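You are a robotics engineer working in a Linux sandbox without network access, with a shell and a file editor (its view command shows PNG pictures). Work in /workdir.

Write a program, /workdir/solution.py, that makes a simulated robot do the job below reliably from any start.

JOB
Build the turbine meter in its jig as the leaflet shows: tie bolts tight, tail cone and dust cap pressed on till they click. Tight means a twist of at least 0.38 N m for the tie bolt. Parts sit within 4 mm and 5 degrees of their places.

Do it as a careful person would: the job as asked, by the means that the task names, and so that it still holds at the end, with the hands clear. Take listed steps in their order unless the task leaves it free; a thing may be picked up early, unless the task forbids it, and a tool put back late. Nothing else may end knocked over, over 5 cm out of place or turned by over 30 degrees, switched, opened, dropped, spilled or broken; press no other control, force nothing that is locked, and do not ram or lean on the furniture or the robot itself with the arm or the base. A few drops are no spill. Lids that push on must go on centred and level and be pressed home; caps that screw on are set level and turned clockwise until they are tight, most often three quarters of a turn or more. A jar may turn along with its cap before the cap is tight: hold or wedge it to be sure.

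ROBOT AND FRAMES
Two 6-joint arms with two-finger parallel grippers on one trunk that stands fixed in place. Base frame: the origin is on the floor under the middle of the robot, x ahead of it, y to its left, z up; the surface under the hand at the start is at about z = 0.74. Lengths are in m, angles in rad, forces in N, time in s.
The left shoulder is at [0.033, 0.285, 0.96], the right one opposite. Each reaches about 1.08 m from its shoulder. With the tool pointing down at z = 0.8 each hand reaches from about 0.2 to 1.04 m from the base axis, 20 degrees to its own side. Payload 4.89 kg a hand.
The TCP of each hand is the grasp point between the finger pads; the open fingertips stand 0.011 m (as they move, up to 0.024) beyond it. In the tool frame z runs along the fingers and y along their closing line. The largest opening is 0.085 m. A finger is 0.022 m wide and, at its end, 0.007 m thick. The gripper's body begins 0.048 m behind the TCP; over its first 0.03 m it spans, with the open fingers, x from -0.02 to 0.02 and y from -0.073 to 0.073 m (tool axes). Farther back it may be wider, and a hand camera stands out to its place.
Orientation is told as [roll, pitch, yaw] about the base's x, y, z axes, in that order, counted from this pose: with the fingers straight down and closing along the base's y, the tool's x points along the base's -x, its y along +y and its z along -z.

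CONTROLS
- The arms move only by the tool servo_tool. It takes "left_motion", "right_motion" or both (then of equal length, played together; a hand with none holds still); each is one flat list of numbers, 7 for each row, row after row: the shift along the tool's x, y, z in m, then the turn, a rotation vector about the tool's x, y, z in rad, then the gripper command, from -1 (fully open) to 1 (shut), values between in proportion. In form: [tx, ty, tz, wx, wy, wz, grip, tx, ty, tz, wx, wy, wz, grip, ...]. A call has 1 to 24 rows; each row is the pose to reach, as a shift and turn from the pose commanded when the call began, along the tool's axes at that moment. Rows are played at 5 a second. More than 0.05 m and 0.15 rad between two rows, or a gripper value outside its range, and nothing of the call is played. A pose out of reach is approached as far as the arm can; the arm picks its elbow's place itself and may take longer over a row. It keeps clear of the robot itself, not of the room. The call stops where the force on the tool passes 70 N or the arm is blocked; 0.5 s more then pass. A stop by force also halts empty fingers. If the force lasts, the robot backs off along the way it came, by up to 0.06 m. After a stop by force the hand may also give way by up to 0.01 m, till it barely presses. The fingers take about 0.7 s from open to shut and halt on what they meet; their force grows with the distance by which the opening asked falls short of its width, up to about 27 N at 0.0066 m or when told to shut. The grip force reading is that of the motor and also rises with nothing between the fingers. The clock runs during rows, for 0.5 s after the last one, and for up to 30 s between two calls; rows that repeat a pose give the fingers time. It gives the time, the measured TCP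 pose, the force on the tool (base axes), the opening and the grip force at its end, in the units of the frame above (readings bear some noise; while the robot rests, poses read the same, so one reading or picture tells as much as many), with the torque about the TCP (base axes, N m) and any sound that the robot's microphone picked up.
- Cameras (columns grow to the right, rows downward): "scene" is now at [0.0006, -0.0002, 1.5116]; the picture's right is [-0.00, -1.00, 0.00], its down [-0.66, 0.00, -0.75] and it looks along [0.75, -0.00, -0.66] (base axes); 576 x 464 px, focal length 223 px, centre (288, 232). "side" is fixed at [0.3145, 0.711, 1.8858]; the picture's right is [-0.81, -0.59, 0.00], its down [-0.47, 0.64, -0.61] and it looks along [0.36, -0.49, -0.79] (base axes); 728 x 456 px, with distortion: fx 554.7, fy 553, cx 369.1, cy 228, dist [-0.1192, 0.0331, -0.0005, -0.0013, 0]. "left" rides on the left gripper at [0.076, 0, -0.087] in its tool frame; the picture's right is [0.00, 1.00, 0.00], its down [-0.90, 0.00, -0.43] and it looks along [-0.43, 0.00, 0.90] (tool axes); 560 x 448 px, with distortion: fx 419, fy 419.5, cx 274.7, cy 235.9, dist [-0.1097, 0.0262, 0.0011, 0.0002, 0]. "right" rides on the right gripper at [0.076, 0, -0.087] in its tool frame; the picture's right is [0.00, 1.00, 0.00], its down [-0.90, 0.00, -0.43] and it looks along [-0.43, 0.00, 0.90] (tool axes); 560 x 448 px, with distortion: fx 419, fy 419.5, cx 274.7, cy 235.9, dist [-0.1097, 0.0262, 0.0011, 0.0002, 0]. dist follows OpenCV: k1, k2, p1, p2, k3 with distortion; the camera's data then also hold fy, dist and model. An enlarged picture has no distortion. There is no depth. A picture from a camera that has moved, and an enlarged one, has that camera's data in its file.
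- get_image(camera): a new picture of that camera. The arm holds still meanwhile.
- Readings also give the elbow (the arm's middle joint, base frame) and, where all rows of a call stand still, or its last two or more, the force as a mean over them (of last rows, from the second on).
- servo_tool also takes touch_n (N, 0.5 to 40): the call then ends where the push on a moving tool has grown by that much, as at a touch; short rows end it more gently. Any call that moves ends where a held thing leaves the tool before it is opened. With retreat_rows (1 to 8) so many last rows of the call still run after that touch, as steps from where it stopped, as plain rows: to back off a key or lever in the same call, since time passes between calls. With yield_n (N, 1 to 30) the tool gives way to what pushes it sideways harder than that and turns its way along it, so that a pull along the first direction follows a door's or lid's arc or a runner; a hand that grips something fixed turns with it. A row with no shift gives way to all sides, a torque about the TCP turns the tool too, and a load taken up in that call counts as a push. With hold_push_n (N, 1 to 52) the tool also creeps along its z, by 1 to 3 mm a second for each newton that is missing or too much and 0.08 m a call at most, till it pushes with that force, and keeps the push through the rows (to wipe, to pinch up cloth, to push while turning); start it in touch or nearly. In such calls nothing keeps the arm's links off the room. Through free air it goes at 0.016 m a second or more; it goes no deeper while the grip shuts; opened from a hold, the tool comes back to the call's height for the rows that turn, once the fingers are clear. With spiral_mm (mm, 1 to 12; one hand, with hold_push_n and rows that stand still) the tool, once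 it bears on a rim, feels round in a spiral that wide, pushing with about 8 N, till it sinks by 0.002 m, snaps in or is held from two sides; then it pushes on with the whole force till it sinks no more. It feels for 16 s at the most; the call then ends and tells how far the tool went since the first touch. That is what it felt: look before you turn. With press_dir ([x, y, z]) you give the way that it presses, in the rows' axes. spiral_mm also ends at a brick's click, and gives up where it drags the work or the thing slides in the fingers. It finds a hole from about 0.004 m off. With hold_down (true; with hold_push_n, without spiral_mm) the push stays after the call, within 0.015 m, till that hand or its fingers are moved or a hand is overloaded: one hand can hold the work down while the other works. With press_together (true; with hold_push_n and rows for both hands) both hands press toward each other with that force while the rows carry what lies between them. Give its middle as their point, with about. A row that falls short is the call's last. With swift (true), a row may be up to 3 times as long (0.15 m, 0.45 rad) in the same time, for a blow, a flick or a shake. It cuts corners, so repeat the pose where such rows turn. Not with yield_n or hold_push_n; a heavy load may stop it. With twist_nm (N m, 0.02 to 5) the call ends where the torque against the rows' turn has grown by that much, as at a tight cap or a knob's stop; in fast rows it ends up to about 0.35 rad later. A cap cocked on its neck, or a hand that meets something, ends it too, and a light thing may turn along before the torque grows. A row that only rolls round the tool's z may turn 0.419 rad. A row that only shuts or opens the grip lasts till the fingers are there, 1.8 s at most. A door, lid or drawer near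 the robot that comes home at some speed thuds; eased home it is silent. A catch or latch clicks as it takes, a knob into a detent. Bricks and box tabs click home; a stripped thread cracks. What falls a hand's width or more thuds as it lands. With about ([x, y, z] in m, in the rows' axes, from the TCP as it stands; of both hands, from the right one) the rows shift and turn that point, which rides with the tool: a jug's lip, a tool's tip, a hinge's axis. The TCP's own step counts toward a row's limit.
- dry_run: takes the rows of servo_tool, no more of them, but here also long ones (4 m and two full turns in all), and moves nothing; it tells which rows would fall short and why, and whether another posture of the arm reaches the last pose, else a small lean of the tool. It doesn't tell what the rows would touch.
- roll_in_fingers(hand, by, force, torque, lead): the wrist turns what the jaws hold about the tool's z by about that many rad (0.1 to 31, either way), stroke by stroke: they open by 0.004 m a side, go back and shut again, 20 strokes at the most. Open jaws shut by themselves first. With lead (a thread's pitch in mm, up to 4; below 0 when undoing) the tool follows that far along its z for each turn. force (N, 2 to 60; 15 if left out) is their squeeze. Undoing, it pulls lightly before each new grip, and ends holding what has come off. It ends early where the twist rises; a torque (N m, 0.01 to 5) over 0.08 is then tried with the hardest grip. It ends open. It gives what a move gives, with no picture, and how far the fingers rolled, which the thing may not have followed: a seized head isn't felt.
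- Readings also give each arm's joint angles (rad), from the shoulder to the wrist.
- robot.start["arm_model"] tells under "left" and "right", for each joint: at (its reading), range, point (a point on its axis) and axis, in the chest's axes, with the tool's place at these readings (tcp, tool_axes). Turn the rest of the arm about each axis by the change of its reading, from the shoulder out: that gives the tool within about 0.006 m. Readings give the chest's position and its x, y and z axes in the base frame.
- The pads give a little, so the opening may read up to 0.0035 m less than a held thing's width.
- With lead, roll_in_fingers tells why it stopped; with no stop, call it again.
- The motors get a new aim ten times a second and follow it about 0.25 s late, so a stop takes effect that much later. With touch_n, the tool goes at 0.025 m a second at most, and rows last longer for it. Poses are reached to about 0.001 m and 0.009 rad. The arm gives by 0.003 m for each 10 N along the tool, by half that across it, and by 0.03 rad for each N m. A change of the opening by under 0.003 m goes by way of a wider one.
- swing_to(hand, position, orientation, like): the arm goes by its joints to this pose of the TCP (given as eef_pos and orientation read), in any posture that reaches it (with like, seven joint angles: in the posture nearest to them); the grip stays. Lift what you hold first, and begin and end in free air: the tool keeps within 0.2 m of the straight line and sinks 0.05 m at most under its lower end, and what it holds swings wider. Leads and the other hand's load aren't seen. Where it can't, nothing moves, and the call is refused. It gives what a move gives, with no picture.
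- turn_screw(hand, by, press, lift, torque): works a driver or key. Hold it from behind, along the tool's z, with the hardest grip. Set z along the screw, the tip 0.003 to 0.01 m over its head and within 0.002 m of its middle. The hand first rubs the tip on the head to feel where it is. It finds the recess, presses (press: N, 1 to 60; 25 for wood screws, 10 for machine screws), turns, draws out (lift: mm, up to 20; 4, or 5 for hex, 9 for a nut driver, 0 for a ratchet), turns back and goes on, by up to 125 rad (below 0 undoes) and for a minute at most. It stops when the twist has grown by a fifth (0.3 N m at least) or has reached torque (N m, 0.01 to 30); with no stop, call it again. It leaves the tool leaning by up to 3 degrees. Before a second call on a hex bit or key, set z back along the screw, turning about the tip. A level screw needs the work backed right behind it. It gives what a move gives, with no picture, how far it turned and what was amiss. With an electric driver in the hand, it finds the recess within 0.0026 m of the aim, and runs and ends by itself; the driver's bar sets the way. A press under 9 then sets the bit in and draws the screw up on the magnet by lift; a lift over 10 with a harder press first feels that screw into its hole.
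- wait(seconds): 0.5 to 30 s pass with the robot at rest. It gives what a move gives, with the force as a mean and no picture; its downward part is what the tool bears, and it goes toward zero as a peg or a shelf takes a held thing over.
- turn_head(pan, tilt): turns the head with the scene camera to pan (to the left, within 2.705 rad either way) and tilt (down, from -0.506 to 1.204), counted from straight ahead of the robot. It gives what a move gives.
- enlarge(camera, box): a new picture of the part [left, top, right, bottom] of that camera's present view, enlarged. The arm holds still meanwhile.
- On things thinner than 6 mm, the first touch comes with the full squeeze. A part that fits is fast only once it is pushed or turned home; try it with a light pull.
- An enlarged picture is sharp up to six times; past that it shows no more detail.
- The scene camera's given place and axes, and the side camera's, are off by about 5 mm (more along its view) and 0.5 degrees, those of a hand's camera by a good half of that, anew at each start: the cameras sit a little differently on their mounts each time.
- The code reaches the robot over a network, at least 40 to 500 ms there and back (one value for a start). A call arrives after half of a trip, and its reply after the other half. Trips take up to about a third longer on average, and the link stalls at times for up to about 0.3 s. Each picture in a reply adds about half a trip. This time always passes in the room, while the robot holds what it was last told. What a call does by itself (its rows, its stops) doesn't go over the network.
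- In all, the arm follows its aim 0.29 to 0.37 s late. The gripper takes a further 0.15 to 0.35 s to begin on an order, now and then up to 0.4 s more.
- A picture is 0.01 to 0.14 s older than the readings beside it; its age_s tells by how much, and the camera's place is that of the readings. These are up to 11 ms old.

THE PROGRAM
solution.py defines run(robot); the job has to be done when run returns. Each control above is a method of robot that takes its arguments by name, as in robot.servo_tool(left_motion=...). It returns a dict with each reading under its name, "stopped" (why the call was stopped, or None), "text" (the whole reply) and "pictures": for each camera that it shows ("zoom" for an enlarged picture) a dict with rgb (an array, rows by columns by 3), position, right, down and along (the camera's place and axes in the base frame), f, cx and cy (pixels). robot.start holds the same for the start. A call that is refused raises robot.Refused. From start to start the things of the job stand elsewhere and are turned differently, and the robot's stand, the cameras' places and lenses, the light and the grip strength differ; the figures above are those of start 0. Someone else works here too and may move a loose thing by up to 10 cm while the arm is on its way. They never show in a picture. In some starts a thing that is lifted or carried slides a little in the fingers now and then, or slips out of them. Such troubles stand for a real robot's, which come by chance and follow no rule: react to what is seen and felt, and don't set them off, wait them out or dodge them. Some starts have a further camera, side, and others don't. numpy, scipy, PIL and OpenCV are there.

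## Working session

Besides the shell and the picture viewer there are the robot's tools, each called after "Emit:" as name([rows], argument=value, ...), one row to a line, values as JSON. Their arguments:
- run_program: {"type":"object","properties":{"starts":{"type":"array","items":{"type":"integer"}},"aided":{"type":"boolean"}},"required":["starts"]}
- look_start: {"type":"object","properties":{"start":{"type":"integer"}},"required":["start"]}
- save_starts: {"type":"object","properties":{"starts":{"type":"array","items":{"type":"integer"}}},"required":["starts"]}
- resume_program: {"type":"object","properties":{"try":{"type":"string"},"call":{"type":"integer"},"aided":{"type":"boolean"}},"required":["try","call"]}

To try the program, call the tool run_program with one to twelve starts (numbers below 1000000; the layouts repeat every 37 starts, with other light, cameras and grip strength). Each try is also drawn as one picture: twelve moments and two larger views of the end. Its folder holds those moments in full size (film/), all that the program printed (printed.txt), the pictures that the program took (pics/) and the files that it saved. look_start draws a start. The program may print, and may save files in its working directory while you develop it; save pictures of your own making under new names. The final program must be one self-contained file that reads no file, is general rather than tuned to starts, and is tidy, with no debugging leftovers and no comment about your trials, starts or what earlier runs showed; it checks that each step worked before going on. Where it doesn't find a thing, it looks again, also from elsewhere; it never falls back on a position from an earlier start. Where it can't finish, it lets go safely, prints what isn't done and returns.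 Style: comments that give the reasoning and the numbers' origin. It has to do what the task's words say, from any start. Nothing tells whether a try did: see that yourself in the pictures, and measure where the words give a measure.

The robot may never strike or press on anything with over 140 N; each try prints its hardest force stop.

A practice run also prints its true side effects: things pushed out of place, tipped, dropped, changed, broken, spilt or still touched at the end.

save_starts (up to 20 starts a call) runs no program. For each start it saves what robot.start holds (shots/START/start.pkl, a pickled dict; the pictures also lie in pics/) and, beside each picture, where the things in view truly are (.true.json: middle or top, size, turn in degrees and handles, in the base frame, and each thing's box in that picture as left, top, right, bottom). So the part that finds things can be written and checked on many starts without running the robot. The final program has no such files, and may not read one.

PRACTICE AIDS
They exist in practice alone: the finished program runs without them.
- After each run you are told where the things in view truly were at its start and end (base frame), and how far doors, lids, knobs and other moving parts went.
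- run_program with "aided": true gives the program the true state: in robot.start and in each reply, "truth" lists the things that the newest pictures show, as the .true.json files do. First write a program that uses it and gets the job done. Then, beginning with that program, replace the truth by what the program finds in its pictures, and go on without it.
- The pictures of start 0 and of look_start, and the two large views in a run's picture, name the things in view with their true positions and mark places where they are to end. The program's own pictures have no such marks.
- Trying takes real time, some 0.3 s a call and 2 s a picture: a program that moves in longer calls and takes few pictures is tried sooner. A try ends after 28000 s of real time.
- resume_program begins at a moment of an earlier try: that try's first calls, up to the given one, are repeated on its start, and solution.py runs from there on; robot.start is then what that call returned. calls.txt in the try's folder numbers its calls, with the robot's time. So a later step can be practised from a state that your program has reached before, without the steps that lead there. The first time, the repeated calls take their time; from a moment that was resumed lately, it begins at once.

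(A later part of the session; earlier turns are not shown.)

```bash
cd /workdir; cat src/g_hands.py
```

```text
# --------------------------------------------------------------------------
# Picking and placing
# --------------------------------------------------------------------------

# Where to aim after each miss: twice as measured, then round that by what the pictures may err.
PROBES = np.array([(0, 0, 0), (0, 0, 0), (1, 0, 0), (-1, 0, 0), (0, 1, 0), (0, -1, 0)]) * 0.7 * MM


class Hands(Planner):
    @property
    def clicks(self):
        return sum(arm.clicks for arm in self.arms)

    def approach(self, part, goal, stances):
        """Plans a grasp and hovers before it, till a look from there bears the plan out."""
        for doubt in np.radians([4, 5, 7, 10]):
            grasp, before = self.plan(part, goal, stances), part.frame
            if grasp is None:
                raise Awkward(f"no grasp suits the {part.name}")
            note("plan", part.name, grasp.arm.side, grasp.opening / MM, grasp.arm.posture(part.frame @ grasp.hold), part.frame @ grasp.hold, grasp.seat @ grasp.hold)
            hover = part.frame @ shifted(grasp.hold, way_to(part, grasp.hold) * HOVER)
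            self.travel(grasp.arm, hover, grasp.opening)
            if not self.locate(grasp.arm, part):
                raise Trouble(f"the {part.name} is not where it was seen")
            if apart(before, part.frame) < 3 * MM and angle_between(before, part.frame) < doubt:
                return grasp
        part.frame, part.haunts = None, [part.frame]
        raise Trouble(f"the looks at the {part.name} don't agree")

    def pick(self, part, goal, stances=None):
        """Grips the part and lifts it. Gives the Grasp as it came out."""
        part.haunts = [part.frame] * part.propped
        grasp = self.approach(part, goal, stances)
        arm, hold, way, frame = grasp.arm, grasp.hold, way_to(part, grasp.hold), part.frame
        part.frame, part.propped, part.haunts = None, False, [frame]

        def back(distance):
            return frame @ shifted(hold, way * distance)

        # The pause just short of the part takes out the arm's play. Should the part have been
        # moved meanwhile, the fingers stop on it at 5 N.
        tips = (0, 0, tip_reach(part.width))
        stopped = arm.steer(back(part.zone[1] - part.tips + 6 * MM), tips, step=0.005, touch_n=5)
        for _ in range(3):
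            stopped = stopped or arm.steer(back(0), tips, step=0.003, touch_n=5)
            miss = np.linalg.norm(carry(arm.tool, tips) - carry(back(0), tips))
            if miss < 1.2 * MM:
                break
        note("down", (inverse(frame) @ arm.tool - hold)[:3, 3] / MM, arm.reply["stopped"])
        if miss > 2.5 * MM:
            part.bumps.append(arm.tool)
        else:
            # Fingers that don't stand right on the board would ride up over a key that lies there.
            if part.shape is KEY and headroom(inverse(self.board) @ arm.tool, part.width) < 2 * MM:
                arm.move(shifted(arm.aim, -UP * 5 * MM), step=0.7 * MM, touch_n=2)
            arm.grip(0)
        note("grip", arm.opening / MM, arm.force, arm.read("grasp_force"))
        if not arm.holds(part.width):
            arm.grip(grasp.opening)
            arm.move(back(HOVER))
            raise Trouble(f"the fingers didn't get the {part.name}")
        hold = inverse(frame) @ arm.tool
        centring = (part.shape.middle - hold[:3, 3]) @ hold[:3, 1]  # done by the closing fingers
        arm.move(shifted(arm.aim, UP * HOVER), step=0.01)
        self.mind(arm, part)
        return grasp._replace(hold=hold @ pose((0, centring, 0)))

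    def mind(self, arm, part):
        if not arm.holds(part.width) or "left the tool" in (arm.reply["stopped"] or ""):
            raise Trouble(f"the {part.name} slipped out of the fingers")

    def measure_hold(self, arm, part, hold, mark):
        """How the part sits in the fingers now; None if the pictures don't tell."""
        shape = part.shape
        middle = part.middle(arm.tool @ inverse(hold))
        view = arm.look(middle, 2 * shape.span + shape.height * (1 + hold[2, 2] / 2) + 0.02)
        guess = view.tool @ inverse(hold)
        if shape in RODS:
            side = self.side_view(arm, middle, 0.135, mark)
            match, frame = fit_held_rod(self.marked(view, mark, 2 * MM), side, part, guess)
            if shape is KEY and match < MATCHED:
                # Taken by its corners, it may roll onto its flats. Which way doesn't show, so
                # only its axis is taken from such a fit.
                merit, rolled = fit_held_rod(view, side, part, spun(guess, 30 * DEG))
                if merit > MATCHED:
                    match, frame = merit, spun(rolled, -30 * DEG)
            note("hold2", part.name, view=side, shape=shape, fit=frame)
        else:
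            match, frame = fit_held(view, shape, guess)
        note("hold", part.name, match, view.tool[:3, :3].T @ (frame[:3, 3] - guess[:3, 3]) / MM, view.tool[:3, :3].T @ turn_vector(frame @ inverse(guess)) / DEG, view=view, shape=shape, fit=frame)
        return inverse(unspun(shape, frame, guess)) @ view.tool if match > PRESENT else None

    def bring(self, grasp, part, goal):
        """Carries the part to just over the goal, and measures it there. Gives the true Grasp."""
        arm, hold, _, seat = grasp
        height = goal.entry + ABOVE
        for _ in range(4):
            over, load = shifted(seat, rising(seat) * height) @ hold, carry(inverse(hold), part.shape.cloud)
            self.travel(arm, over, below=max(0.025, -(load @ np.c_[arm.aim[2, :3], over[2, :3]]).min()))
            part.haunts = [seat, part.haunts[-1]]
            self.mind(arm, part)
            true = self.measure_hold(arm, part, hold, goal.mark)
            if true is None:
                height += 15 * MM  # for another background
            elif np.linalg.norm((true - hold)[:3, 3]) < 5 * MM and angle_between(true, hold) < 3 * DEG:
                return grasp._replace(hold=true, seat=seat)
            else:
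                hold, seat = true, self.best_seat(arm, part, true, goal)[1]
                if seat is None:
                    break
        if goal.slack == ROUGH:
            return grasp  # the hold as it was taken will do
        raise Awkward(f"the {part.name} sits badly in the fingers")

    def aim(self, grasp, goal):
        """Steers the part's foot to 3 mm over where it enters, and to within 0.5 mm of the axis."""
        arm, hold, _, seat = grasp
        foot = inverse(hold)[:3, 3]
        for height in np.array([8, 3, 3, 3]) * MM:
            spot = shifted(seat, rising(seat) * (goal.entry + height))
            if arm.steer(spot @ hold, foot, step=0.004, touch_n=8):
                break
            error = carry(arm.tool, foot) - spot[:3, 3]
            if height < 5 * MM and np.hypot(*error[:2]) < 0.5 * MM:
                break
        note("aim", (carry(arm.tool, foot) - spot[:3, 3]) / MM, arm.reply["stopped"])

    def sink(self, grasp, part, goal, feel):
        """Lowers the part till it bears, and says whether it went home.

        feel: if it stays on a rim, it is to feel round for its way in.
        """
        arm, hold, _, seat = grasp
        clicks = self.clicks

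        def height():
            return (arm.tool @ inverse(hold) - seat)[2, 3]

        def push(depth, step, force):
            stopped = arm.move(shifted(seat, -rising(seat) * depth) @ hold, step=step, touch_n=force)
            note("push", force, (arm.tool @ inverse(hold) - seat)[:3, 3] / MM, arm.force, brief(arm.reply))
            self.mind(arm, part)
            return stopped

        # 2.5 mm too far makes about 4 N, as the arm gives.
        stopped = push(2.5 * MM, max(1.5 * MM, goal.entry / 40), 6)
        if part.shape is BOLT and goal.mark.shape is not SLEEVE:
            # It must come to rest on its thread; beside it, it would sink on by 7 mm.
            return (stopped or push(5.5 * MM, 1 * MM, 3)) and -4 * MM < height() < 5 * MM
        if part.shape is KEY and goal.slack == ROUGH:  # rolled, its short arm touches down first
            return height() < 2 * ROUGH
        if part.shape in RODS:  # 20 mm inside its sleeve, it slides down the rest of the way
            return height() < max(goal.drop + 1.5 * MM, goal.entry - 20 * MM)
        snaps = part.shape in SNAPS and goal.slack == EXACT
        for spiral in (False, True)[:1 + feel]:
            if spiral and height() > goal.drop + 1.5 * MM and self.clicks == clicks:
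                arm.press([arm.aim] * 2, 8, spiral_mm=3)
                note("spiral", height() / MM, arm.force, brief(arm.reply))
                self.mind(arm, part)
            for force in (20, 35) * snaps:
                if self.clicks == clicks and height() < 6 * MM:
                    push(force * 0.6 * MM, 1 * MM, force)
        return self.clicks > clicks if snaps else height() < goal.drop + 1.5 * MM

    def put(self, grasp, part, goal):
        """Puts the held part on the goal, and measures where it has come to rest."""
        # A rod would turn in the fingers if it felt round for its way in, so it gets more tries.
        pecks = 3 if part.shape in RODS else 1
        for attempt, aside in enumerate(np.tile(PROBES, (pecks, 1))):
            if attempt % pecks == 0:
                grasp = self.bring(grasp, part, goal)
            probe = grasp._replace(hold=shifted(grasp.hold, aside))
            arm, hold, _, seat = probe
            self.aim(probe, goal)
            self.mind(arm, part)
            if self.sink(probe, part, goal, feel=attempt > 0):
                break
            height = goal.entry + (8 * MM if (attempt + 1) % pecks else ABOVE)
            rise = height - (arm.tool @ inverse(hold) - seat)[2, 3]
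            arm.move(shifted(arm.aim, rising(seat) * rise), step=0.005)
        else:
            raise Awkward(f"the {part.name} doesn't go home")
        arm.move(shifted(arm.tool, UP * 0.5 * MM))
        arm.grip(part.width + 8 * MM)
        arm.move(shifted(arm.aim, self.way_off(seat, hold)), step=0.012)
        if part.shape in SNAPS and goal.slack == EXACT:  # its click has told that it is home
            part.frame, part.propped = seat, True
        else:
            self.check(arm, part, seat, goal.slack)

    def check(self, arm, part, seat, slack):
        """Enters the part's pose if a picture shows it on the seat."""
        shape = part.shape
        view = self.close_view(arm, part, seat, 0.015)
        ray = unit(part.middle(seat) - view.eye)
        normal = UP if ray[2] < -0.5 else ray
        frame = view.slide(shape, seat, 0.7 * slack, grain=0.3 * MM, normal=normal)[1]
        # A rod's outline says little about its distance.
        play = (0.5 if shape in RODS else 2) * MM
        match, free = refine([view], shape, frame, [play] * 3 + [0.1] * 3)
        note("check", part.name, match, (part.middle(free) - part.middle(seat)) / MM, np.linalg.norm(np.cross(free[:3, 2], seat[:3, 2])) / DEG, turn_vector(free @ inverse(seat))[2] / DEG, view=view, shape=shape, fit=free)
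        # Nor does one picture tell any distance well, so only half of that error counts.
        free = shifted(free, ray * (ray @ (part.middle(seat) - part.middle(free))) / 2)
        # A gasket that lies flat matches 0.9; one that hangs on the spigot still matches half.
        least = PRESENT if shape in RODS else 0.75 if shape is GASKET else MATCHED
        if match > least and part.sits([seat], slack, free):
            # Knowing the height and the lean makes the place the more exact.
            part.frame = refine([view], shape, frame, (2 * MM, 2 * MM, *STANDING[2:]))[1]
            part.propped = True

    # ---- mishaps

    def deliver(self, part, seats, host, drop=0.0, slack=EXACT):
        """Gets the part onto one of the seats, wherever it is or falls on the way."""
        clicks, awkward = self.clicks, False
        for _ in range(12):
            try:
                self.empty_hands(part)
                self.find(part)
                if part.sits(seats, slack) and (part.shape not in SNAPS or self.clicks > clicks):
                    return
                goal = (self.spare_goal(part, seats[0]) if awkward
                        else self.goal(part, seats, host, drop, slack))
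                awkward = False
                self.put(self.pick(part, goal), part, goal)
            except Trouble as trouble:
                print(trouble)
                note("TROUBLE", trouble)
                awkward = isinstance(trouble, Awkward) and part.frame is not None
        raise Stuck(f"the {part.name} doesn't get to its place")

    def spare_goal(self, part, seat):
        """A place on its way to seat where the part can be stood up or laid, to be taken afresh."""
        def laying(way):
            return [(part.laid(way, spot, self.nearest(spot).heading(spot) + np.pi), [], ROUGH)
                    for spot in np.array(spots)[:, :3, 3]]

        spots, to_lie = self.free_spots(part), lean_of(seat) > 45 * DEG
        if part.shape in RODS:
            others = self.things(*self.sleeves)
            empty = [sleeve for sleeve in self.sleeves
                     if all(apart(sleeve.frame, thing.frame) > 5 * MM for thing in others)]
            places = [(turns(each.frame), [each], GUIDED) for each in empty]
            if to_lie:  # the key, which is turned as near to KEY_YAW as it will go
                places = [([spun(each.frame, KEY_YAW + off * DEG)], [each], GUIDED)
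                          for off in (0, 45, -45, 90, -90) for each in empty]
        else:
            places = [(turns(spot), [], ROUGH) for spot in spots]
        if lean_of(part.frame) > 45 * DEG:
            places += laying(part.frame)
        elif to_lie:
            places += laying(seat)
        for seats, host, slack in places:
            goal = self.goal(part, seats, host, 5 * MM, slack)
            if self.plan(part, goal):
                return goal
        if part.propped:
            raise Stuck(f"the {part.name} lies where no hand can take it")
        part.frame, part.haunts = None, [part.frame]
        raise Trouble(f"the {part.name} seems out of reach, and needs a closer look")

    def empty_hands(self, part):
        """Opens a shut hand, and first sets down what it still holds."""
        for arm in self.arms:
            if arm.asked == 0:
                arm.rest()
                if arm.opening > 2 * MM:
                    part.haunts = [self.set_down(arm, part)]
                elif all(apart(arm.tool, pose(part.middle(each))) > 0.04 for each in part.haunts):
                    # The arm stopped as the part left it, so that may lie right below.
                    part.haunts = [pose((*arm.tool[:2, 3], self.board[2, 3]))]
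                self.park(arm)
                arm.grip(OPEN)

    def set_down(self, arm, part):
        """Lowers the hand's load, just as it is held, onto a free spot. Gives that spot."""
        high = UP * (part.shape.height + 0.02)

        def room(spot):
            tool = pose(spot[:3, 3] + UP * 0.015, arm.aim[:3, :3])
            gap = passage(tool, UP * 0.15, arm.opening + 14 * MM, self.obstacles(spot[:3, 3], part))
            return gap > 3 * MM and self.admits(arm, tool), arm.strain(tool, high) < np.inf, gap

        spot = max(self.free_spots(part, 30), key=room)
        over = pose(spot[:3, 3] + high, arm.aim[:3, :3])
        self.travel(arm, over, below=part.shape.height)
        arm.move(shifted(over, -UP * headroom(inverse(self.board) @ over, arm.opening)),
                 step=0.003, touch_n=4)
        arm.grip(arm.opening + 14 * MM)
        arm.move(shifted(arm.aim, UP * HOVER), step=0.012)
        return spot
```

```bash
cd /workdir; cat src/h_key.py src/i_job.py
```

```text
# --------------------------------------------------------------------------
# The hex key. An upright hand doesn't reach over the far bolt, so the key is
# held at a slant, by its bend, and the hand circles the bolt's axis.
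# --------------------------------------------------------------------------

SLANT = 30 * DEG
FLAT = 60 * DEG
BACKLASH = 6 * DEG  # a 6 mm key turns this far either way in a 6.3 mm socket
SOCKET = 4.7 * MM  # its depth
PRESS = 4  # N; enough to follow the bolt down, too little to push the key through the fingers
TIGHT = 0.42  # N m; the 0.38 asked for, and twice the noise of the reading
PULL = 0.48  # N m; what is aimed at. A grip of 23 N gives way at about 0.5


class Drive:
    """A hand with the key over a bolt. head: the top of that bolt. angle: the key's yaw."""

    def __init__(self, arm, hold):
        self.arm, self.hold = arm, hold
        self.head, self.angle = None, 0.0

    def at(self, angle, height):
        """The tool's pose with the key's tip this high over the head."""
        return spun(shifted(self.head, UP * height), angle) @ self.hold

    @property
    def tip(self):
        return (self.arm.tool @ inverse(self.hold) - self.head)[:3, 3]

    @property
    def twist(self):
        """The torque with which the bolt resists being turned clockwise."""
        lever = (self.arm.tool - self.head)[:3, 3]
        return (self.arm.read("moment") + np.cross(lever, self.arm.force))[2]

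    def circle(self, end, height, step):
        angles = np.linspace(self.angle, end, 2 + int(abs(end - self.angle) / step))
        return [self.at(angle, height) for angle in angles[1:]]

    def swing(self, end):
        """Draws the key up, and circles to end."""
        arm, path = self.arm, self.circle(end, ABOVE, 0.14)
        if self.tip[2] < ABOVE / 2:
            arm.aim, rise = arm.tool, UP * (ABOVE - self.tip[2])
            path = [shifted(arm.aim, rise * share) for share in (0.15, 0.5, 1)] + path
        else:
            path = arm.line(arm.aim, self.at(self.angle, ABOVE), 0.02, 0.1) + path
        stopped = arm.play(path + path[-1:])
        if stopped:
            raise Trouble(f"the key was stopped over the bolt: {stopped.split(';')[0]}")
        self.angle = end

    def touch(self):
        """Steers the tip to just over the head, and lowers it from there till it bears."""
        arm, tip = self.arm, inverse(self.hold)[:3, 3]
        for height in np.array([5, 1.5, 1.5, 1.5]) * MM:
            if arm.steer(self.at(self.angle, height), tip, step=0.004, touch_n=PRESS):
                return
            if height < 2 * MM and np.hypot(*self.tip[:2]) < 0.3 * MM:
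                break
        arm.steer(self.at(self.angle, -6 * MM), tip, step=0.7 * MM, touch_n=3)

    def run(self, end, step):
        """Turns on to end, pressing, so that the key drops in once its flats meet the socket's.

        Says whether the twist rose before that.
        """
        while self.angle > end + 2 * DEG:
            height = self.tip[2]
            self.arm.aim = self.at(self.angle, height)
            path = self.circle(max(end, self.angle - 22 * step), height, step)  # one call's worth
            stopped = self.arm.press(path, PRESS, twist_nm=0.15)
            self.angle += wrap(yaw_of(self.arm.tool @ inverse(self.hold)) - self.angle)
            if stopped:
                return True
        return False

    def pull_tight(self, end):
        """Goes on in small steps. Gives the highest twist that was read at rest."""
        arm, height = self.arm, self.tip[2] - 1 * MM
        most = 0.0
        # Too much twist would pry the fingers apart.
        while most < PULL and self.angle > end and arm.opening < 10 * MM:
            self.angle -= 3 * DEG
            arm.play([self.at(self.angle, height)] * 3)
            note("pull", self.angle / DEG, self.twist, arm.opening / MM, arm.force, self.tip / MM)
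            # With a force to the side, the twist might come from the hand's meeting something.
            most = max(most, self.twist * (np.hypot(*arm.force[:2]) < 8))
        return most

    def free(self):
        """Frees the key in the socket.

        Flats that were twisted together stay wedged, and would lift the meter out of its jig.
        So the key goes back to the middle of its play, and is tried with a short pull. The
        meter weighs 11 N, and begins to tip at a pull of 4.5 N on a bolt.
        """
        arm, depth = self.arm, self.tip[2]
        for _ in range(15):
            if self.twist > 0.06:
                self.angle += 2 * DEG
                arm.play([self.at(self.angle, depth)] * 3)
                note("ease", self.angle / DEG, self.twist, arm.opening / MM, arm.force)
        aside = arm.force * [1, 1, 0] * 0.4 * MM  # the tip gives this much for each newton
        step, rises = 4 * DEG, [0, 0, 1, 2]
        for _ in range(12):
            self.angle += step
            arm.play([shifted(self.at(self.angle, depth + rise * MM), aside) for rise in rises + [3] * 3])
            note("free", self.angle / DEG, self.twist, arm.force, self.tip / MM)
            if arm.force[2] > -3:
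                return
            step, rises = 2 * DEG * np.sign(self.twist if abs(self.twist) > 0.15 else step), []
        arm.grip(20 * MM)
        raise Stuck("the key sticks in a bolt")


class Tightening(Hands):
    def stroke(self, arm, hold, head):
        """The key's first and last angle in the longest stroke that the hand can make here.

        It is a number of flats and the backlash, so that the key meets the socket again.
        """
        cloud, step = self.obstacles(head[:3, 3]), 5 * DEG
        longest, start, first = 0.0, 0.0, None
        for angle in np.arange(0, -4 * np.pi, -step):
            tool = spun(head, angle) @ hold
            if arm.strain(tool, UP * ABOVE) < 1.2 and clearance(tool, 6 * MM, cloud) > 0.01:
                first = angle if first is None else first
                longest, start = max((longest, start), (first - angle, first))
            else:
                first = None
        length = FLAT * int((longest - BACKLASH) / FLAT) + BACKLASH
        start -= (longest - length) / 2
        return start, start - length

    def gauge(self, drive, key, bolt, flange):
        """Measures the bolt's head, and the key's tip against it. Says whether both were seen."""
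        arm, spot, shank = drive.arm, drive.head[:3, 3] + UP * ABOVE / 2, BOLT.height - BOLT_HEAD.height
        head, bolt.frame = pose(carry(bolt.frame, UP * shank)), None
        own, side = arm.look(spot, 0.055), self.side_view(arm, spot, 0.085, flange)
        own.screens = [flange]
        # The head sinks with each stroke, but the flange's hole keeps it from going aside.
        head = own.slide(BOLT_HEAD, head, 3 * MM, True, 0.2 * MM, unit(own.camera[:3, 2] * [1, 1, 0]))[1]
        head = refine([own, side], BOLT_HEAD, head, [1 * MM] * 3 + [1e-4] * 3,
                      reaches=np.r_[2 * MM, 1.5 * MM, COARSE_TO_FINE])[1]
        note("head", "bolt", (head - drive.head)[:3, 3] / MM + [0, 0, 8], inverse(self.board) @ head)
        seen = [rectify(view, BOLT_HEAD, head, 1 * MM) for view in (own, side)][0]
        if seen:
            drive.head = shifted(head, UP * BOLT_HEAD.height)
        bolt.frame = shifted(drive.head, -UP * BOLT.height)
        guess = own.tool @ inverse(drive.hold)
        match, tip = find_tip([own, side], key, guess)
        note("tip2", "key", view=side, shape=RODS[KEY], fit=tip)
        note("tip", "key", match, (inverse(guess) @ tip)[:3, 3] / MM, view=own, shape=RODS[KEY], fit=tip)
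        if match > 0.48:  # true finds rate 0.55 to 0.75
            drive.hold = inverse(tip) @ own.tool
        return seen and match > 0.48

    def parallax(self, drive, angle):
        """How differently the two hand cameras see the key's tip at this angle; 0.6 is plenty."""
        eyes = drive.at(angle, ABOVE) @ CAMERA_MOUNT, shifted(self.other(drive.arm).park, UP * 0.09)
        return min(np.linalg.norm(np.cross(*(unit((eye - drive.head)[:3, 3]) for eye in eyes))), 0.6)

    def screw_down(self, drive, key, bolt, flange, wanted):
        """Turns the bolt till it is tight. Gives False if the key must first be taken afresh.

        wanted: the hold in which the key's short arm lies between the pads.
        """
        arm, drive.head = drive.arm, pose(carry(bolt.frame, UP * BOLT.height))
        first, last = self.stroke(arm, drive.hold, drive.head)
        note("stroke", arm.side, first / DEG, (first - last) / DEG)
        if first - last < FLAT:
            raise Stuck("no hand can swing the key over a bolt")
        stations = sorted(first - np.radians([0, 20, 40, 60]), key=lambda a: -self.parallax(drive, a))
        drive.angle, misses = stations[0], 0
        self.travel(arm, drive.at(drive.angle, ABOVE), below=0.1)
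        for _ in range(60):  # the bolt has six turns to go, or 34 of the shortest strokes
            self.mind(arm, key)
            for station in stations[:3]:
                if drive.angle != station or drive.tip[2] < ABOVE / 2:
                    drive.swing(station)
                if self.gauge(drive, key, bolt, flange):
                    break
            else:
                return False
            note("grip is", (drive.hold - wanted)[:3, 3] / MM, angle_between(drive.hold, wanted) / DEG)
            if (np.linalg.norm((drive.hold - wanted)[:3, 3]) > 8 * MM
                    or angle_between(drive.hold, wanted) > 8 * DEG):
                return False
            key.haunts = [spun(shifted(drive.head, -UP * SOCKET), first)]
            # A stroke lowers the head by under 1 mm. The turning slows as it nears its lug.
            ending = (drive.head - flange.frame)[2, 3] < 12 * MM + BOLT_HEAD.height + 2 * MM
            drive.head = shifted(drive.head, PROBES[misses % len(PROBES)])
            if drive.angle != first:
                drive.swing(first)
            drive.touch()
            note("set", drive.tip / MM)
            twist = drive.pull_tight(last) if drive.run(last, 0.08 if ending else 0.135) else 0.0
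            note("run", "IN" if drive.tip[2] < -SOCKET / 2 else "out", ending, (first - drive.angle) / DEG, drive.tip / MM, arm.force, twist)
            misses += drive.tip[2] > -SOCKET / 2
            if drive.tip[2] < -1 * MM or twist:
                drive.free()
            if ending and twist > TIGHT:
                drive.swing(drive.angle)
                return True
        raise Stuck("a tie bolt doesn't get tight")

    def stand_key(self, arm, key, hold):
        """Stands the key in an empty sleeve, turned so that the arm can take it in this hold.

        Gives the Goal for putting it back there.
        """
        self.empty_hands(key)
        self.find(key)
        goals = []
        for sleeve in (self.sleeves[1], self.sleeves[0], self.sleeves[2]):
            cloud = self.obstacles(sleeve.frame[:3, 3], key, sleeve)
            seats = [seat for seat in turns(sleeve.frame)
                     if arm.strain(seat @ hold, UP * HOVER) < 0.8
                     and passage(seat @ hold, UP * HOVER, 0.02, cloud) > 6 * MM
                     and self.admits(arm, seat @ hold, UP * HOVER)]
            goals += [self.goal(key, seats, [sleeve], 3 * MM, GUIDED)] if seats else []
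        if not goals:
            raise Stuck("the key can't be stood in a sleeve")
        goal = next((each for each in goals if key.sits(each.seats, each.slack) or self.plan(key, each)),
                    goals[0])
        self.deliver(key, goal.seats, [goal.mark], goal.drop, goal.slack)
        back = min(goal.seats, key=lambda seat: angle_between(seat, spun(self.board, KEY_YAW)))
        return goal._replace(seats=[back], arms=[arm])

    def tighten(self, key, bolts, flange):
        """Tightens the bolts. The key ends in a sleeve again, or wherever it has fallen."""
        hold = shifted(key.grasp(np.pi, SLANT), UP * 4 * MM)
        heads = [pose(carry(bolt.frame, UP * BOLT.height)) for bolt in bolts]
        sleeve = self.sleeves[1].frame @ pose((0, 0, 0.15), TOOL_DOWN)
        # The arm whose shortest stroke is the longest, provided it gets at the sleeves.
        arm = max(self.workers, key=lambda each: (each.leaned(sleeve, most=SLANT) is not None,
                  min(np.subtract(*self.stroke(each, hold, head)) for head in heads),
                  each is self.nearest(sleeve[:3, 3])))
        todo = list(bolts)
        for _ in range(12):
            try:
                goal = self.stand_key(arm, key, hold)
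                grasp = self.pick(key, goal, [(0, hold)])
                drive = Drive(arm, grasp.hold)
                while todo and self.screw_down(drive, key, todo[0], flange, hold):
                    todo.pop(0)
                self.put(grasp._replace(hold=drive.hold), key, goal)
            except Trouble as trouble:
                print(trouble)
                note("TROUBLE", trouble)
            if not todo:
                return
        raise Stuck("the key doesn't stay in the hand")


# --------------------------------------------------------------------------
# The job
# --------------------------------------------------------------------------

# The leaflet's order, with the height of each part's foot over the board and how
# far it may drop onto its seat (mm).
STEPS = [("gasket", 14, 6), ("inlet spool", 18, 0), ("flow straightener", 28, 14),
         ("gasket", 48, 6), ("shaft carrier", 52, 0),
         ("bearing", 78, 0), ("rotor", 86, 0), ("bearing", 100, 0), ("tail cone", 108, 0),
         ("gasket", 66, 6), ("clear housing", 70, 0), ("pick-up collar", 80, 0),
         ("gasket", 120, 6), ("outlet flange", 124, 0)]
CAP_STEP = "dust cap", 149, 0
BOLT_START = 13 * MM  # a bolt's foot, resting on the thread in the base
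TUBES = BASE, SPOOL, CARRIER, HOUSING, FLANGE


class Job(Tightening):
    def part(self, name):
        """A loose part of this name; if there are several, one whose place is known."""
        return min((part for part in self.loose if part.name == name),
                   key=lambda part: part.frame is None)

    def fitted(self, *shapes):
        return [thing for thing in self.stack if thing.shape in shapes]

    def fit(self, part, frame, drop, slack=EXACT):
        self.deliver(part, turns(frame, part.shape.period), self.stack, drop, slack)
        self.loose.remove(part)
        self.stack.append(part)

    def stack_up(self, name, height, drop):
        """Fits a part on the meter's axis."""
        part = self.part(name)
        place = (inverse(self.board) @ self.fitted(*TUBES)[-1].frame)[:2, 3]
        # The spigots leave about 1 mm of play, of which 0.4 mm keep the stack from wandering.
        if part.shape in TUBES:
            place -= unit(place) * min(np.linalg.norm(place), 0.4 * MM)
        yaw = np.pi if part.shape is COLLAR else 0  # the leaflet shows its probe at the front
        self.fit(part, self.board @ pose((*place, height * MM), about_z(yaw)), drop * MM)

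    def set_bolt(self, angle):
        """Sets a bolt through the flange's lug into the base's."""
        hole = carry(self.board, about_z(angle) @ [BOLT_CIRCLE, 0, BOLT_START])
        lugs = carry(self.fitted(FLANGE)[0].frame,
                     [about_z(each) @ [BOLT_CIRCLE, 0, 12 * MM] for each in LUG_ANGLES])
        lug = min(lugs, key=lambda each: np.linalg.norm(each - hole))
        self.fit(self.part("tie bolt"), pose(hole, swing(UP, unit(lug - hole))), 3 * MM, GUIDED)

    def tighten_bolts(self):
        self.tighten(self.part("hex key"), self.fitted(BOLT), self.fitted(FLANGE)[0])

    def put_key_back(self):
        self.deliver(self.part("hex key"), [self.board @ KEY_PLACE], self.rails, 2 * MM, ROUGH)

    def steps(self):
        """The whole job, as pairs of what is to be done and a function that does it."""
        def stacking(step):
            return f"fit the {step[0]}", functools.partial(self.stack_up, *step)

        return [("find the jig", self.find_jig), ("find the parts", self.survey),
                *map(stacking, STEPS),
                *[("set a tie bolt", functools.partial(self.set_bolt, each)) for each in LUG_ANGLES],
                ("tighten the tie bolts", self.tighten_bolts), stacking(CAP_STEP),
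                ("put the hex key back", self.put_key_back)]

    def withdraw(self):
        """Sets down whatever a hand still holds, and takes both hands clear."""
        lost = [part for part in self.loose if part.frame is None]
        if lost:
            self.empty_hands(max(lost, key=lambda part: part.shape.height))
        for arm in self.arms:
            self.park(arm)


def run(robot):
    job = Job(robot)
    todo = job.steps()
    try:
        while todo:
            todo[0][1]()
            todo.pop(0)
    except (Stuck, Trouble, robot.Refused) as reason:
        print(f"Stopped: {reason}. Not done: {'; '.join(what for what, _ in todo)}.")
    try:
        job.withdraw()
    except (Trouble, robot.Refused) as reason:
        print(f"The hands are not clear: {reason}.")
    if not todo:
        print("The turbine meter is built.")
```

```bash
cd /workdir/dev; export OMP_NUM_THREADS=1 OPENBLAS_NUM_THREADS=1; cat ev.py; python3 ev.py 023_start28 88 89 90 91; cat ../runs/023_start28/printed.txt | head -20; grep -n "TROUBLE" ../runs/023_start*/notes.txt | cut -c1-200
```

```text
from dv import *
def events(folder,numbers,out='/workdir/pics/m.png',cols=3,scale=0.8):
    L,vs=load(folder); ims=[]
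    for n in numbers:
        v=vs[n]; e=[e for e in L['events'] if e['view']==n]
        if e:
            e=e[-1]; v.camera=e.get('camera',v.camera); v.hands=e.get('hands',v.hands); v.screens=[Thing(getattr(sol,s),f) for s,f in e['screens']]
            im=overlay(v,[(getattr(sol,e['shape']),e['fit'])]) if e['shape'] else v.rgb[...,::-1].copy(); cv2.putText(im,e['line'][:60],(2,14),0,.5,(0,255,255))
        else: im=v.rgb[...,::-1].copy()
        ims.append(im)
    mont(ims,min(cols,len(ims)),out,scale)
if __name__=='__main__': events('/workdir/runs/'+sys.argv[1],[int(x) for x in sys.argv[2:]])
FAILED tighten the tie bolts the hex key lies where no hand can take it
done 826
../runs/023_start24/notes.txt:202:  865 TROUBLE the fingers didn't get the hex key
../runs/023_start26/notes.txt:146:  613 TROUBLE the outlet flange slipped out of the fingers
../runs/023_start26/notes.txt:188:  791 TROUBLE the tie bolt slipped out of the fingers
../runs/023_start26/notes.txt:496: 1489 TROUBLE the right arm was stopped on its way: stopped in row 1 (right hand): the held thing left the tool
../runs/023_start27/notes.txt:57:  251 TROUBLE the left arm was stopped on its way: stopped in row 13 (left hand): the held thing left the tool
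../runs/023_start28/notes.txt:120:  466 TROUBLE the pick-up collar is not where it was seen
../runs/023_start28/notes.txt:208:  798 TROUBLE the right arm was stopped on its way: stopped in row 18 (right hand): the held thing left the tool
../runs/023_start28/notes.txt:211:  815 TROUBLE no grasp suits the hex key
../runs/023_start30/notes.txt:507: 1475 TROUBLE the hex key sits badly in the fingers
../runs/023_start30/notes.txt:512: 1534 TROUBLE no grasp suits the hex key
../runs/023_start31/notes.txt:48:  181 TROUBLE the right arm was stopped on its way: stopped in row 5 (right hand): the held thing left the tool
../runs/023_start31/notes.txt:135:  515 TROUBLE the right arm was stopped on its way: stopped in row 8 (right hand): the held thing left the tool
../runs/023_start31/notes.txt:156:  635 TROUBLE the fingers didn't get the outlet flange
../runs/023_start32/notes.txt:42:  130 TROUBLE the fingers didn't get the flow straightener
../runs/023_start32/notes.txt:108:  346 TROUBLE the looks at the tail cone don't agree
../runs/023_start32/notes.txt:157:  529 TROUBLE no grasp suits the outlet flange
../runs/023_start32/notes.txt:158:  529 TROUBLE the outlet flange seems out of reach, and needs a closer look
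../runs/023_start32/notes.txt:163:  552 TROUBLE no grasp suits the outlet flange
../runs/023_start33/notes.txt:110:  504 TROUBLE the clear housing slipped out of the fingers
../runs/023_start33/notes.txt:329: 1209 TROUBLE the right arm was stopped on its way: stopped in row 21 (right hand): the held thing left the tool
../runs/023_start33/notes.txt:332: 1228 TROUBLE no grasp suits the hex key
../runs/023_start33/notes.txt:700: 2192 TROUBLE the right arm was stopped on its way: stopped in row 24 (right hand): the held thing left the tool
../runs/023_start33/notes.txt:705: 2225 TROUBLE no grasp suits the hex key
```

View /workdir/dev/pics/m.png

```text
The path /workdir/dev/pics/m.png does not exist. Please provide a valid path.
```

View /workdir/pics/m.png

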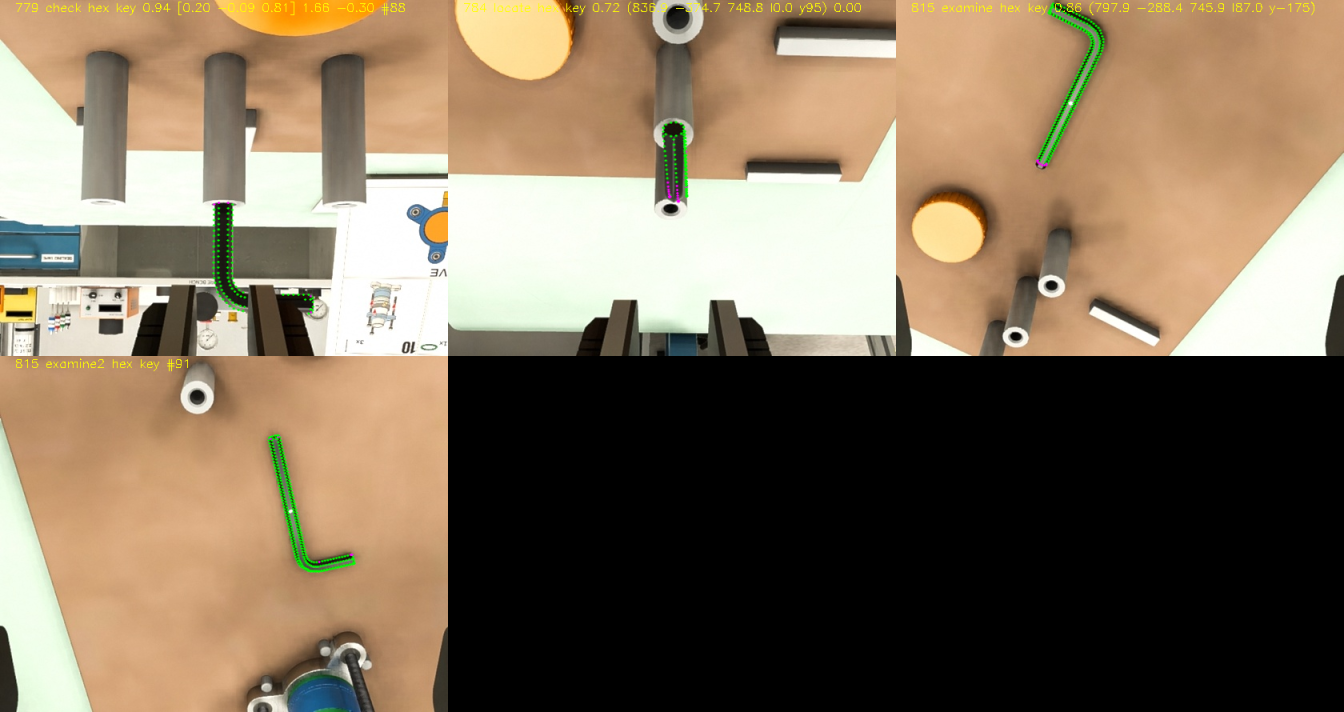

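```bash
cd /workdir/dev; cat rnd.py; cat dv.py; cat log.py common.py t8.py build.sh
```

```text
"""Random layouts through the real deliver loop with a fake pick/put."""
from fake import *
from lay import board_of,NAMES
POOL={}
for s_ in range(24):
    for t in truth(s_):
        if t['name'] in NAMES: POOL.setdefault(NAMES[t['name']],[]).append(carry(inverse(board_of(s_)),t['centre'])[:2])
POOL[CAP]=[carry(inverse(job_for(s_).board),job_for(s_).part('dust cap').frame[:3,3])[:2] for s_ in range(12)]
sol.print=lambda *a:None
START=pickle.load(open('/workdir/shots/0/start.pkl','rb'))
def empty_job(x,y,yaw=0):
    r=R(); r.start=START; j=Job(r)
    j.board=pose(about_z(yaw*DEG)@[x,y,0]+[0,0,0.748],about_z(yaw*DEG))
    j.workers=[a for a in j.arms if np.hypot(*(j.board[:3,3]-a.shoulder)[:2])<0.97]
    j.furnish(); return j
def rest_pose(shape,xy,rng):
    beyond=np.maximum(BOARD_LOW-xy,xy-BOARD_HIGH); k=beyond.argmax(); b=beyond[k]; r=shape.radius
    out=np.zeros(3); out[k]=np.sign(xy[k]); spin=about_z(rng.uniform(0,6.28))
    if b<0: return pose((*xy,0),spin)
    if b>r: return pose((*xy,-0.008),spin)
    edge=np.r_[xy,0]-out*b; side=np.array([-out[1],out[0],0])
    lean=np.arcsin(min(0.008/(r+b),1))
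    if lean>42*DEG or (r<0.01 and rng.random()<0.5):
        if shape is BEARING:
            ax=turn(side*np.pi/2); ax=ax if ax[0,2]<0.1 else turn(-side*np.pi/2); return pose(edge+out*0.0055-ax[:,2]*0.004,ax)
        ax=about_z(rng.uniform(-1,1))@turn(side*np.pi/2); return pose(edge+out*0.021-ax[:,2]*0.009,ax)
    ax=turn(lean*side); foot=edge+ax@out*b
    return pose(foot,ax@spin)
def layout(j,rng):
    fixed=np.vstack([t.cloud for t in j.things() if t.shape is not RAIL]); rails=np.vstack([t.cloud for t in j.rails]); placed=[]
    for p in j.loose:
        while p.frame is None:
            xy=POOL[p.shape][rng.integers(len(POOL[p.shape]))]+rng.uniform(-0.02,0.02,2); c=carry(j.board,(*xy,0)); r=p.shape.span
            if min(np.hypot(c[0]-0.033,c[1]-y) for y in (-.285,.285))>1.025 or xy[0]<-0.165: continue
            if xy[0]+r>0.235 and abs(xy[1])<0.29 or xy[0]+p.shape.radius>0.2 and abs(xy[1])<0.29: continue
            if np.hypot(*(fixed-c)[:,:2].T).min()<r+0.015 or np.hypot(*(rails-c)[:,:2].T).min()<p.shape.radius: continue
            if any(np.hypot(*(c-d)[:2])<r+q+0.02 for d,q in placed): continue
            p.frame=j.board@rest_pose(p.shape,xy,rng); placed.append((c,r))
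def play(j,steps):
    out=[]
    def pick(part,goal,stances=None):
        g=j.plan(part,goal,stances)
        if g is None: out.append('%s NONE %s'%(part.name[-7:],show(inverse(j.board)@part.frame))); raise Awkward('none')
        if part.shape is KEY: out.append(tell(part,g))
        return g
    def put(g,part,goal): part.frame=g.seat; j.arms[0].clicks+=1
    def screw_down(drive,key,bolt,mark,wanted):
        a,b=j.stroke(drive.arm,drive.hold,pose(carry(bolt.frame,UP*BOLT.height))); out.append('%.0f'%((a-b)/DEG)); return True
    def examine(p,g): p.frame,p.propped=g,True; out.append("EXAMINE"); return True
    j.examine=examine; j.pick=pick; j.screw_down=screw_down; j.put=put; j.empty_hands=lambda p:None
    for what,step in steps:
        try: step()
        except Stuck as e: out.append('STUCK '+str(e)); break
    return out
if __name__=='__main__':
    for seed in range(int(sys.argv[1]),int(sys.argv[2])):
        rng=np.random.default_rng(seed); x=rng.choice([0.785,0.835,0.885],p=[0.48,0.44,0.08]); y=rng.choice([-0.145,-0.095,-0.045,0.005]); yaw=-45*(rng.random()<0.12 and x<0.85)
        j=empty_job(x,y,yaw); layout(j,rng); t0=time.time(); S=j.steps()
        print(seed,x,y,yaw,'|'.join(play(j,S[2:16]+[S[-2]])),'%.0fs'%(time.time()-t0),flush=True)
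import sys,pickle,time,glob,json,os; sys.path.insert(0,'/workdir/dev')
import sol; from sol import *
from mont import mont
np.set_printoptions(suppress=True,precision=2,linewidth=170)
def overlay(v,items,k=1,whole=True):
    im=cv2.resize(v.rgb[...,::-1],None,fx=k,fy=k,interpolation=cv2.INTER_CUBIC).copy()
    for shape,T in items:
        P,uv,n=v.outline(shape,T,whole)
        if not len(P): continue
        d,ok=v.nearest_edges(uv,n,max(1.5,0.25e-3*v.scale(P.mean(0))))
        for u,o in zip((uv+0.5)*k-0.5,ok): cv2.circle(im,(int(round(u[0]*16)),int(round(u[1]*16))),14,(0,255,0) if o else (255,0,255),-1,cv2.LINE_AA,4)
    return im
def show(T): return '%s lean %.1f yaw %.1f'%(T[:3,3]*1000,lean_of(T)/DEG,yaw_of(T)/DEG)

def load(folder):
    L=pickle.load(open(folder+'/log.pkl','rb'))
    vs=[]
    for d in L['views']:
        m=L.get('mounts',{}).get(d['side'],d['mount'])
        pic=dict(rgb=cv2.imdecode(d['jpg'],1)[...,::-1].copy(),f=d['f'],cx=d['centre'][0]+.5,cy=d['centre'][1]+.5)
        v=View(pic,d['tool']@m,d['tool'],d['opening']); v.side=d['side']; v.number=len(vs); vs.append(v)
    return L,vs
def truth(start): 
    out={}
    for f in glob.glob('/workdir/shots/%d/pics/*.true.json'%(start%37)):
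        for t in json.load(open(f))['things']: out[(t['name'],tuple(t['centre']))]=t
    return list(out.values())


# ---- development aids
import pickle, time
np.set_printoptions(suppress=True, precision=2, linewidth=200)
LOG = {"views": [], "events": [], "moves": [], "lines": []}
STATE = {}
SHAPE_NAMES = {id(v): k for k, v in list(globals().items()) if isinstance(v, Shape)}
_look, _take = Arm.look, Arm.take
def _logged_look(self, *a, **k):
    v = _look(self, *a, **k)
    LOG["views"].append(dict(side=self.side, jpg=cv2.imencode(".jpg", v.rgb[..., ::-1], [cv2.IMWRITE_JPEG_QUALITY, 95])[1], f=v.f, centre=v.centre, tool=v.tool,
                             opening=v.opening, mount=self.mount, clock=self.reply["clock"]))
    v.number = len(LOG["views"]) - 1
    return v
def _logged_take(self, reply, *a, **k):
    _take(self, reply, *a, **k)
    STATE["clock"] = reply["clock"]
    LOG["moves"].append(dict(side=self.side, goal=a[0] if a else None, tool=self.tool, joints=self.read("joint angles"), force=self.force,
                             moment=self.read("moment"), opening=self.opening, text=reply["text"], clock=reply["clock"], stopped=reply["stopped"]))
Arm.look, Arm.take = _logged_look, _logged_take
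def _fmt(x):
    if isinstance(x, np.ndarray) and x.shape == (4, 4):
        up = x if x[2, 2] > 0 else x @ pose(axes=TOOL_DOWN)
        return "(%.1f %.1f %.1f l%.1f y%.0f)" % (*x[:3, 3] * 1000, lean_of(up) / DEG, yaw_of(up) / DEG)
    if isinstance(x, np.ndarray) and x.ndim == 0:
        x = float(x)
    if isinstance(x, (np.ndarray, tuple, list)):
        return "[" + " ".join(_fmt(y) for y in x) + "]"
    if isinstance(x, (float, np.floating)):
        return "%.2f" % x
    return str(x).replace("\n", " | ")
def note(*a, view=None, shape=None, fit=None, guess=None):
    if a[0] == "#": return
    line = "%5.0f " % STATE.get("clock", 0) + " ".join(_fmt(x) for x in a)
    if view is not None:
        line += " #%d" % view.number
        LOG["events"].append(dict(camera=view.camera, hands=view.hands, what=a[0], name=a[1], view=view.number, shape=SHAPE_NAMES.get(id(shape)), fit=fit, line=line, guess=guess,
                                  screens=[(SHAPE_NAMES[id(t.shape)], t.frame) for t in view.screens]))
    LOG["lines"].append(line)
def save_log(job=None):
    if job is not None and job.board is not None:
        LOG["board"] = job.board
        LOG["mounts"] = {a.side: a.mount for a in job.arms}
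    pickle.dump(LOG, open("log.pkl", "wb"))
    open("notes.txt", "w").write("\n".join(LOG["lines"]) + "\n")

class Counting:
    """Counts the calls, so that snapshots can be matched with calls.txt."""
    def __init__(self, robot, count=0): self._robot, self.count = robot, count
    def __getattr__(self, name):
        thing = getattr(self._robot, name)
        if name in ("start", "Refused"): return thing
        def call(**k):
            self.count += 1
            return thing(**k)
        return call
def brief(reply):
    return " | ".join(l.split("; the commanded")[0] for l in reply["text"].split("\n") if l.strip() and not any(w in l for w in ("joints allow", "eef_pos", "orientation:", "elbow", "joint angles", "chest", "head pan", "clock", "grip_width", "grasp_force", "wrist_force", "_moment", "mean force")))

STARTS = {0.5278: 0, 0.5741: 1, 0.5431: 2, 0.5586: 3, 0.5105: 4, 0.6767: 5, 0.5511: 6, 0.6919: 7, 0.6179: 8, 0.6212: 9, 0.664: 10, 0.6204: 11}
def which(robot):
    x = robot.start["left_eef_pos"][0]
    return STARTS[min(STARTS, key=lambda k: abs(k - x))]
class Timeout(Exception): pass
class Limited(Counting):
    limit = 1e9
    def __getattr__(self, name):
        if STATE.get("clock", 0) > self.limit and name not in ("start", "Refused"): raise Timeout("time")
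        return Counting.__getattr__(self, name)
def print(*a):
    pass
import builtins, traceback
def guarded(job, action):
    try:
        action()
        builtins.print("done", int(STATE.get("clock", 0)))
    except Exception as e:
        note("END", traceback.format_exc()[-900:])
        builtins.print(type(e).__name__, str(e)[:80], int(STATE.get("clock", 0)))
    finally:
        save_log(job)

DROPS = {}
_pick = Hands.pick
def _dropping_pick(self, part, goal, stances=None):
    grasp = _pick(self, part, goal, stances)
    if DROPS.get(part.name) and DROPS[part.name][0] is None:
        DROPS[part.name].pop(0)
    elif DROPS.get(part.name):
        arm = grasp.arm
        shift, tilt = DROPS[part.name].pop(0)
        goal = shifted(arm.aim, self.board[:3, :3] @ (np.array(shift) * MM))
        goal = max((nudged(goal, np.r_[0, 0, 0, goal[:3, 1] * each * DEG], goal[:3, 3]) for each in ([tilt, -tilt] if tilt > 30 else [tilt])), key=lambda g: min(arm.posture(g)[0], 0.01) + 0.001 * g[2, 0])
        self.travel(arm, goal, below=max(0.025, np.linalg.norm(grasp.hold[:3, 3]))); arm.grip(part.width + 5 * MM); arm.grip(0)
        note("FORCED DROP", part.name)
        self.mind(arm, part)
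    return grasp
Hands.pick = _dropping_pick

def bare_bolt(job, angle, strokes=2):
    """Set a bolt in the bare base and start it by the fingers."""
    bolt = job.part("tie bolt")
    frame = job.board @ pose(about_z(angle) @ [BOLT_CIRCLE, 0, BOLT_START])
    goal = job.goal(bolt, turns(frame), job.stack, 3 * MM)
    stances = [(0, bolt.grasp(y * DEG, 24 * DEG)) for y in range(0, 360, 15)]
    grasp = job.bring(job.pick(bolt, goal, stances), bolt, goal)
    job.aim(grasp, goal)
    note("sunk", job.sink(grasp, bolt, goal, False))
    arm, hold, _, seat = grasp
    ok = lambda a: arm.strain(spun(seat, a) @ hold, UP * 0.01) < 1.2
    first = last = now = 0.0
    while first < 1.5 and ok(first + 0.1): first += 0.1
    while last > -1.5 and ok(last - 0.1): last -= 0.1
    for k in range(strokes):
        base = shifted(seat, UP * ((arm.tool @ inverse(hold))[2, 3] - seat[2, 3]))
        arm.aim = spun(base, now) @ hold
        arm.press([spun(base, a) @ hold for a in np.linspace(now, last, 2 + int((now - last) / 0.12))[1:]], 3)
        note("finger", (inverse(job.board) @ arm.tool @ inverse(hold)), arm.force)
        if k == strokes - 1: break
        arm.aim = arm.tool
        arm.grip(0.021)
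        base = shifted(seat, UP * ((arm.tool @ inverse(hold))[2, 3] - seat[2, 3]))
        arm.play([spun(base, a) @ hold for a in np.linspace(last, first, 2 + int((first - last) / 0.12))[1:]])
        arm.steer(spun(base, first) @ hold)
        arm.grip(0)
        now = first
    seat = shifted(seat, UP * ((arm.tool @ inverse(hold))[2, 3] - seat[2, 3]))
    arm.aim = arm.tool
    arm.grip(0.021)
    arm.move(shifted(arm.aim, UP * RETREAT))
    job.check(arm, bolt, seat, 4 * MM)
    if bolt.frame is None: bolt.frame = seat
    job.loose.remove(bolt); job.stack.append(bolt)
    return bolt

def run(robot):
    robot = Limited(robot); robot.limit = 4300
    job = Job(robot)
    def action():
        try:
            for what, step in job.steps():
                note("STEP", what); step()
        except (Stuck, Trouble) as e:
            note("FAILED", e, traceback.format_exc()[-700:])
            builtins.print("FAILED", what, str(e)[:70])
        job.withdraw()
    guarded(job, action)
#!/bin/bash
# build.sh [tail.py]: the clean program goes to dev/sol.py; solution.py gets it plus a development tail
cd /workdir; cat src/*.py > dev/sol.py; cat dev/sol.py $@ > solution.py
```

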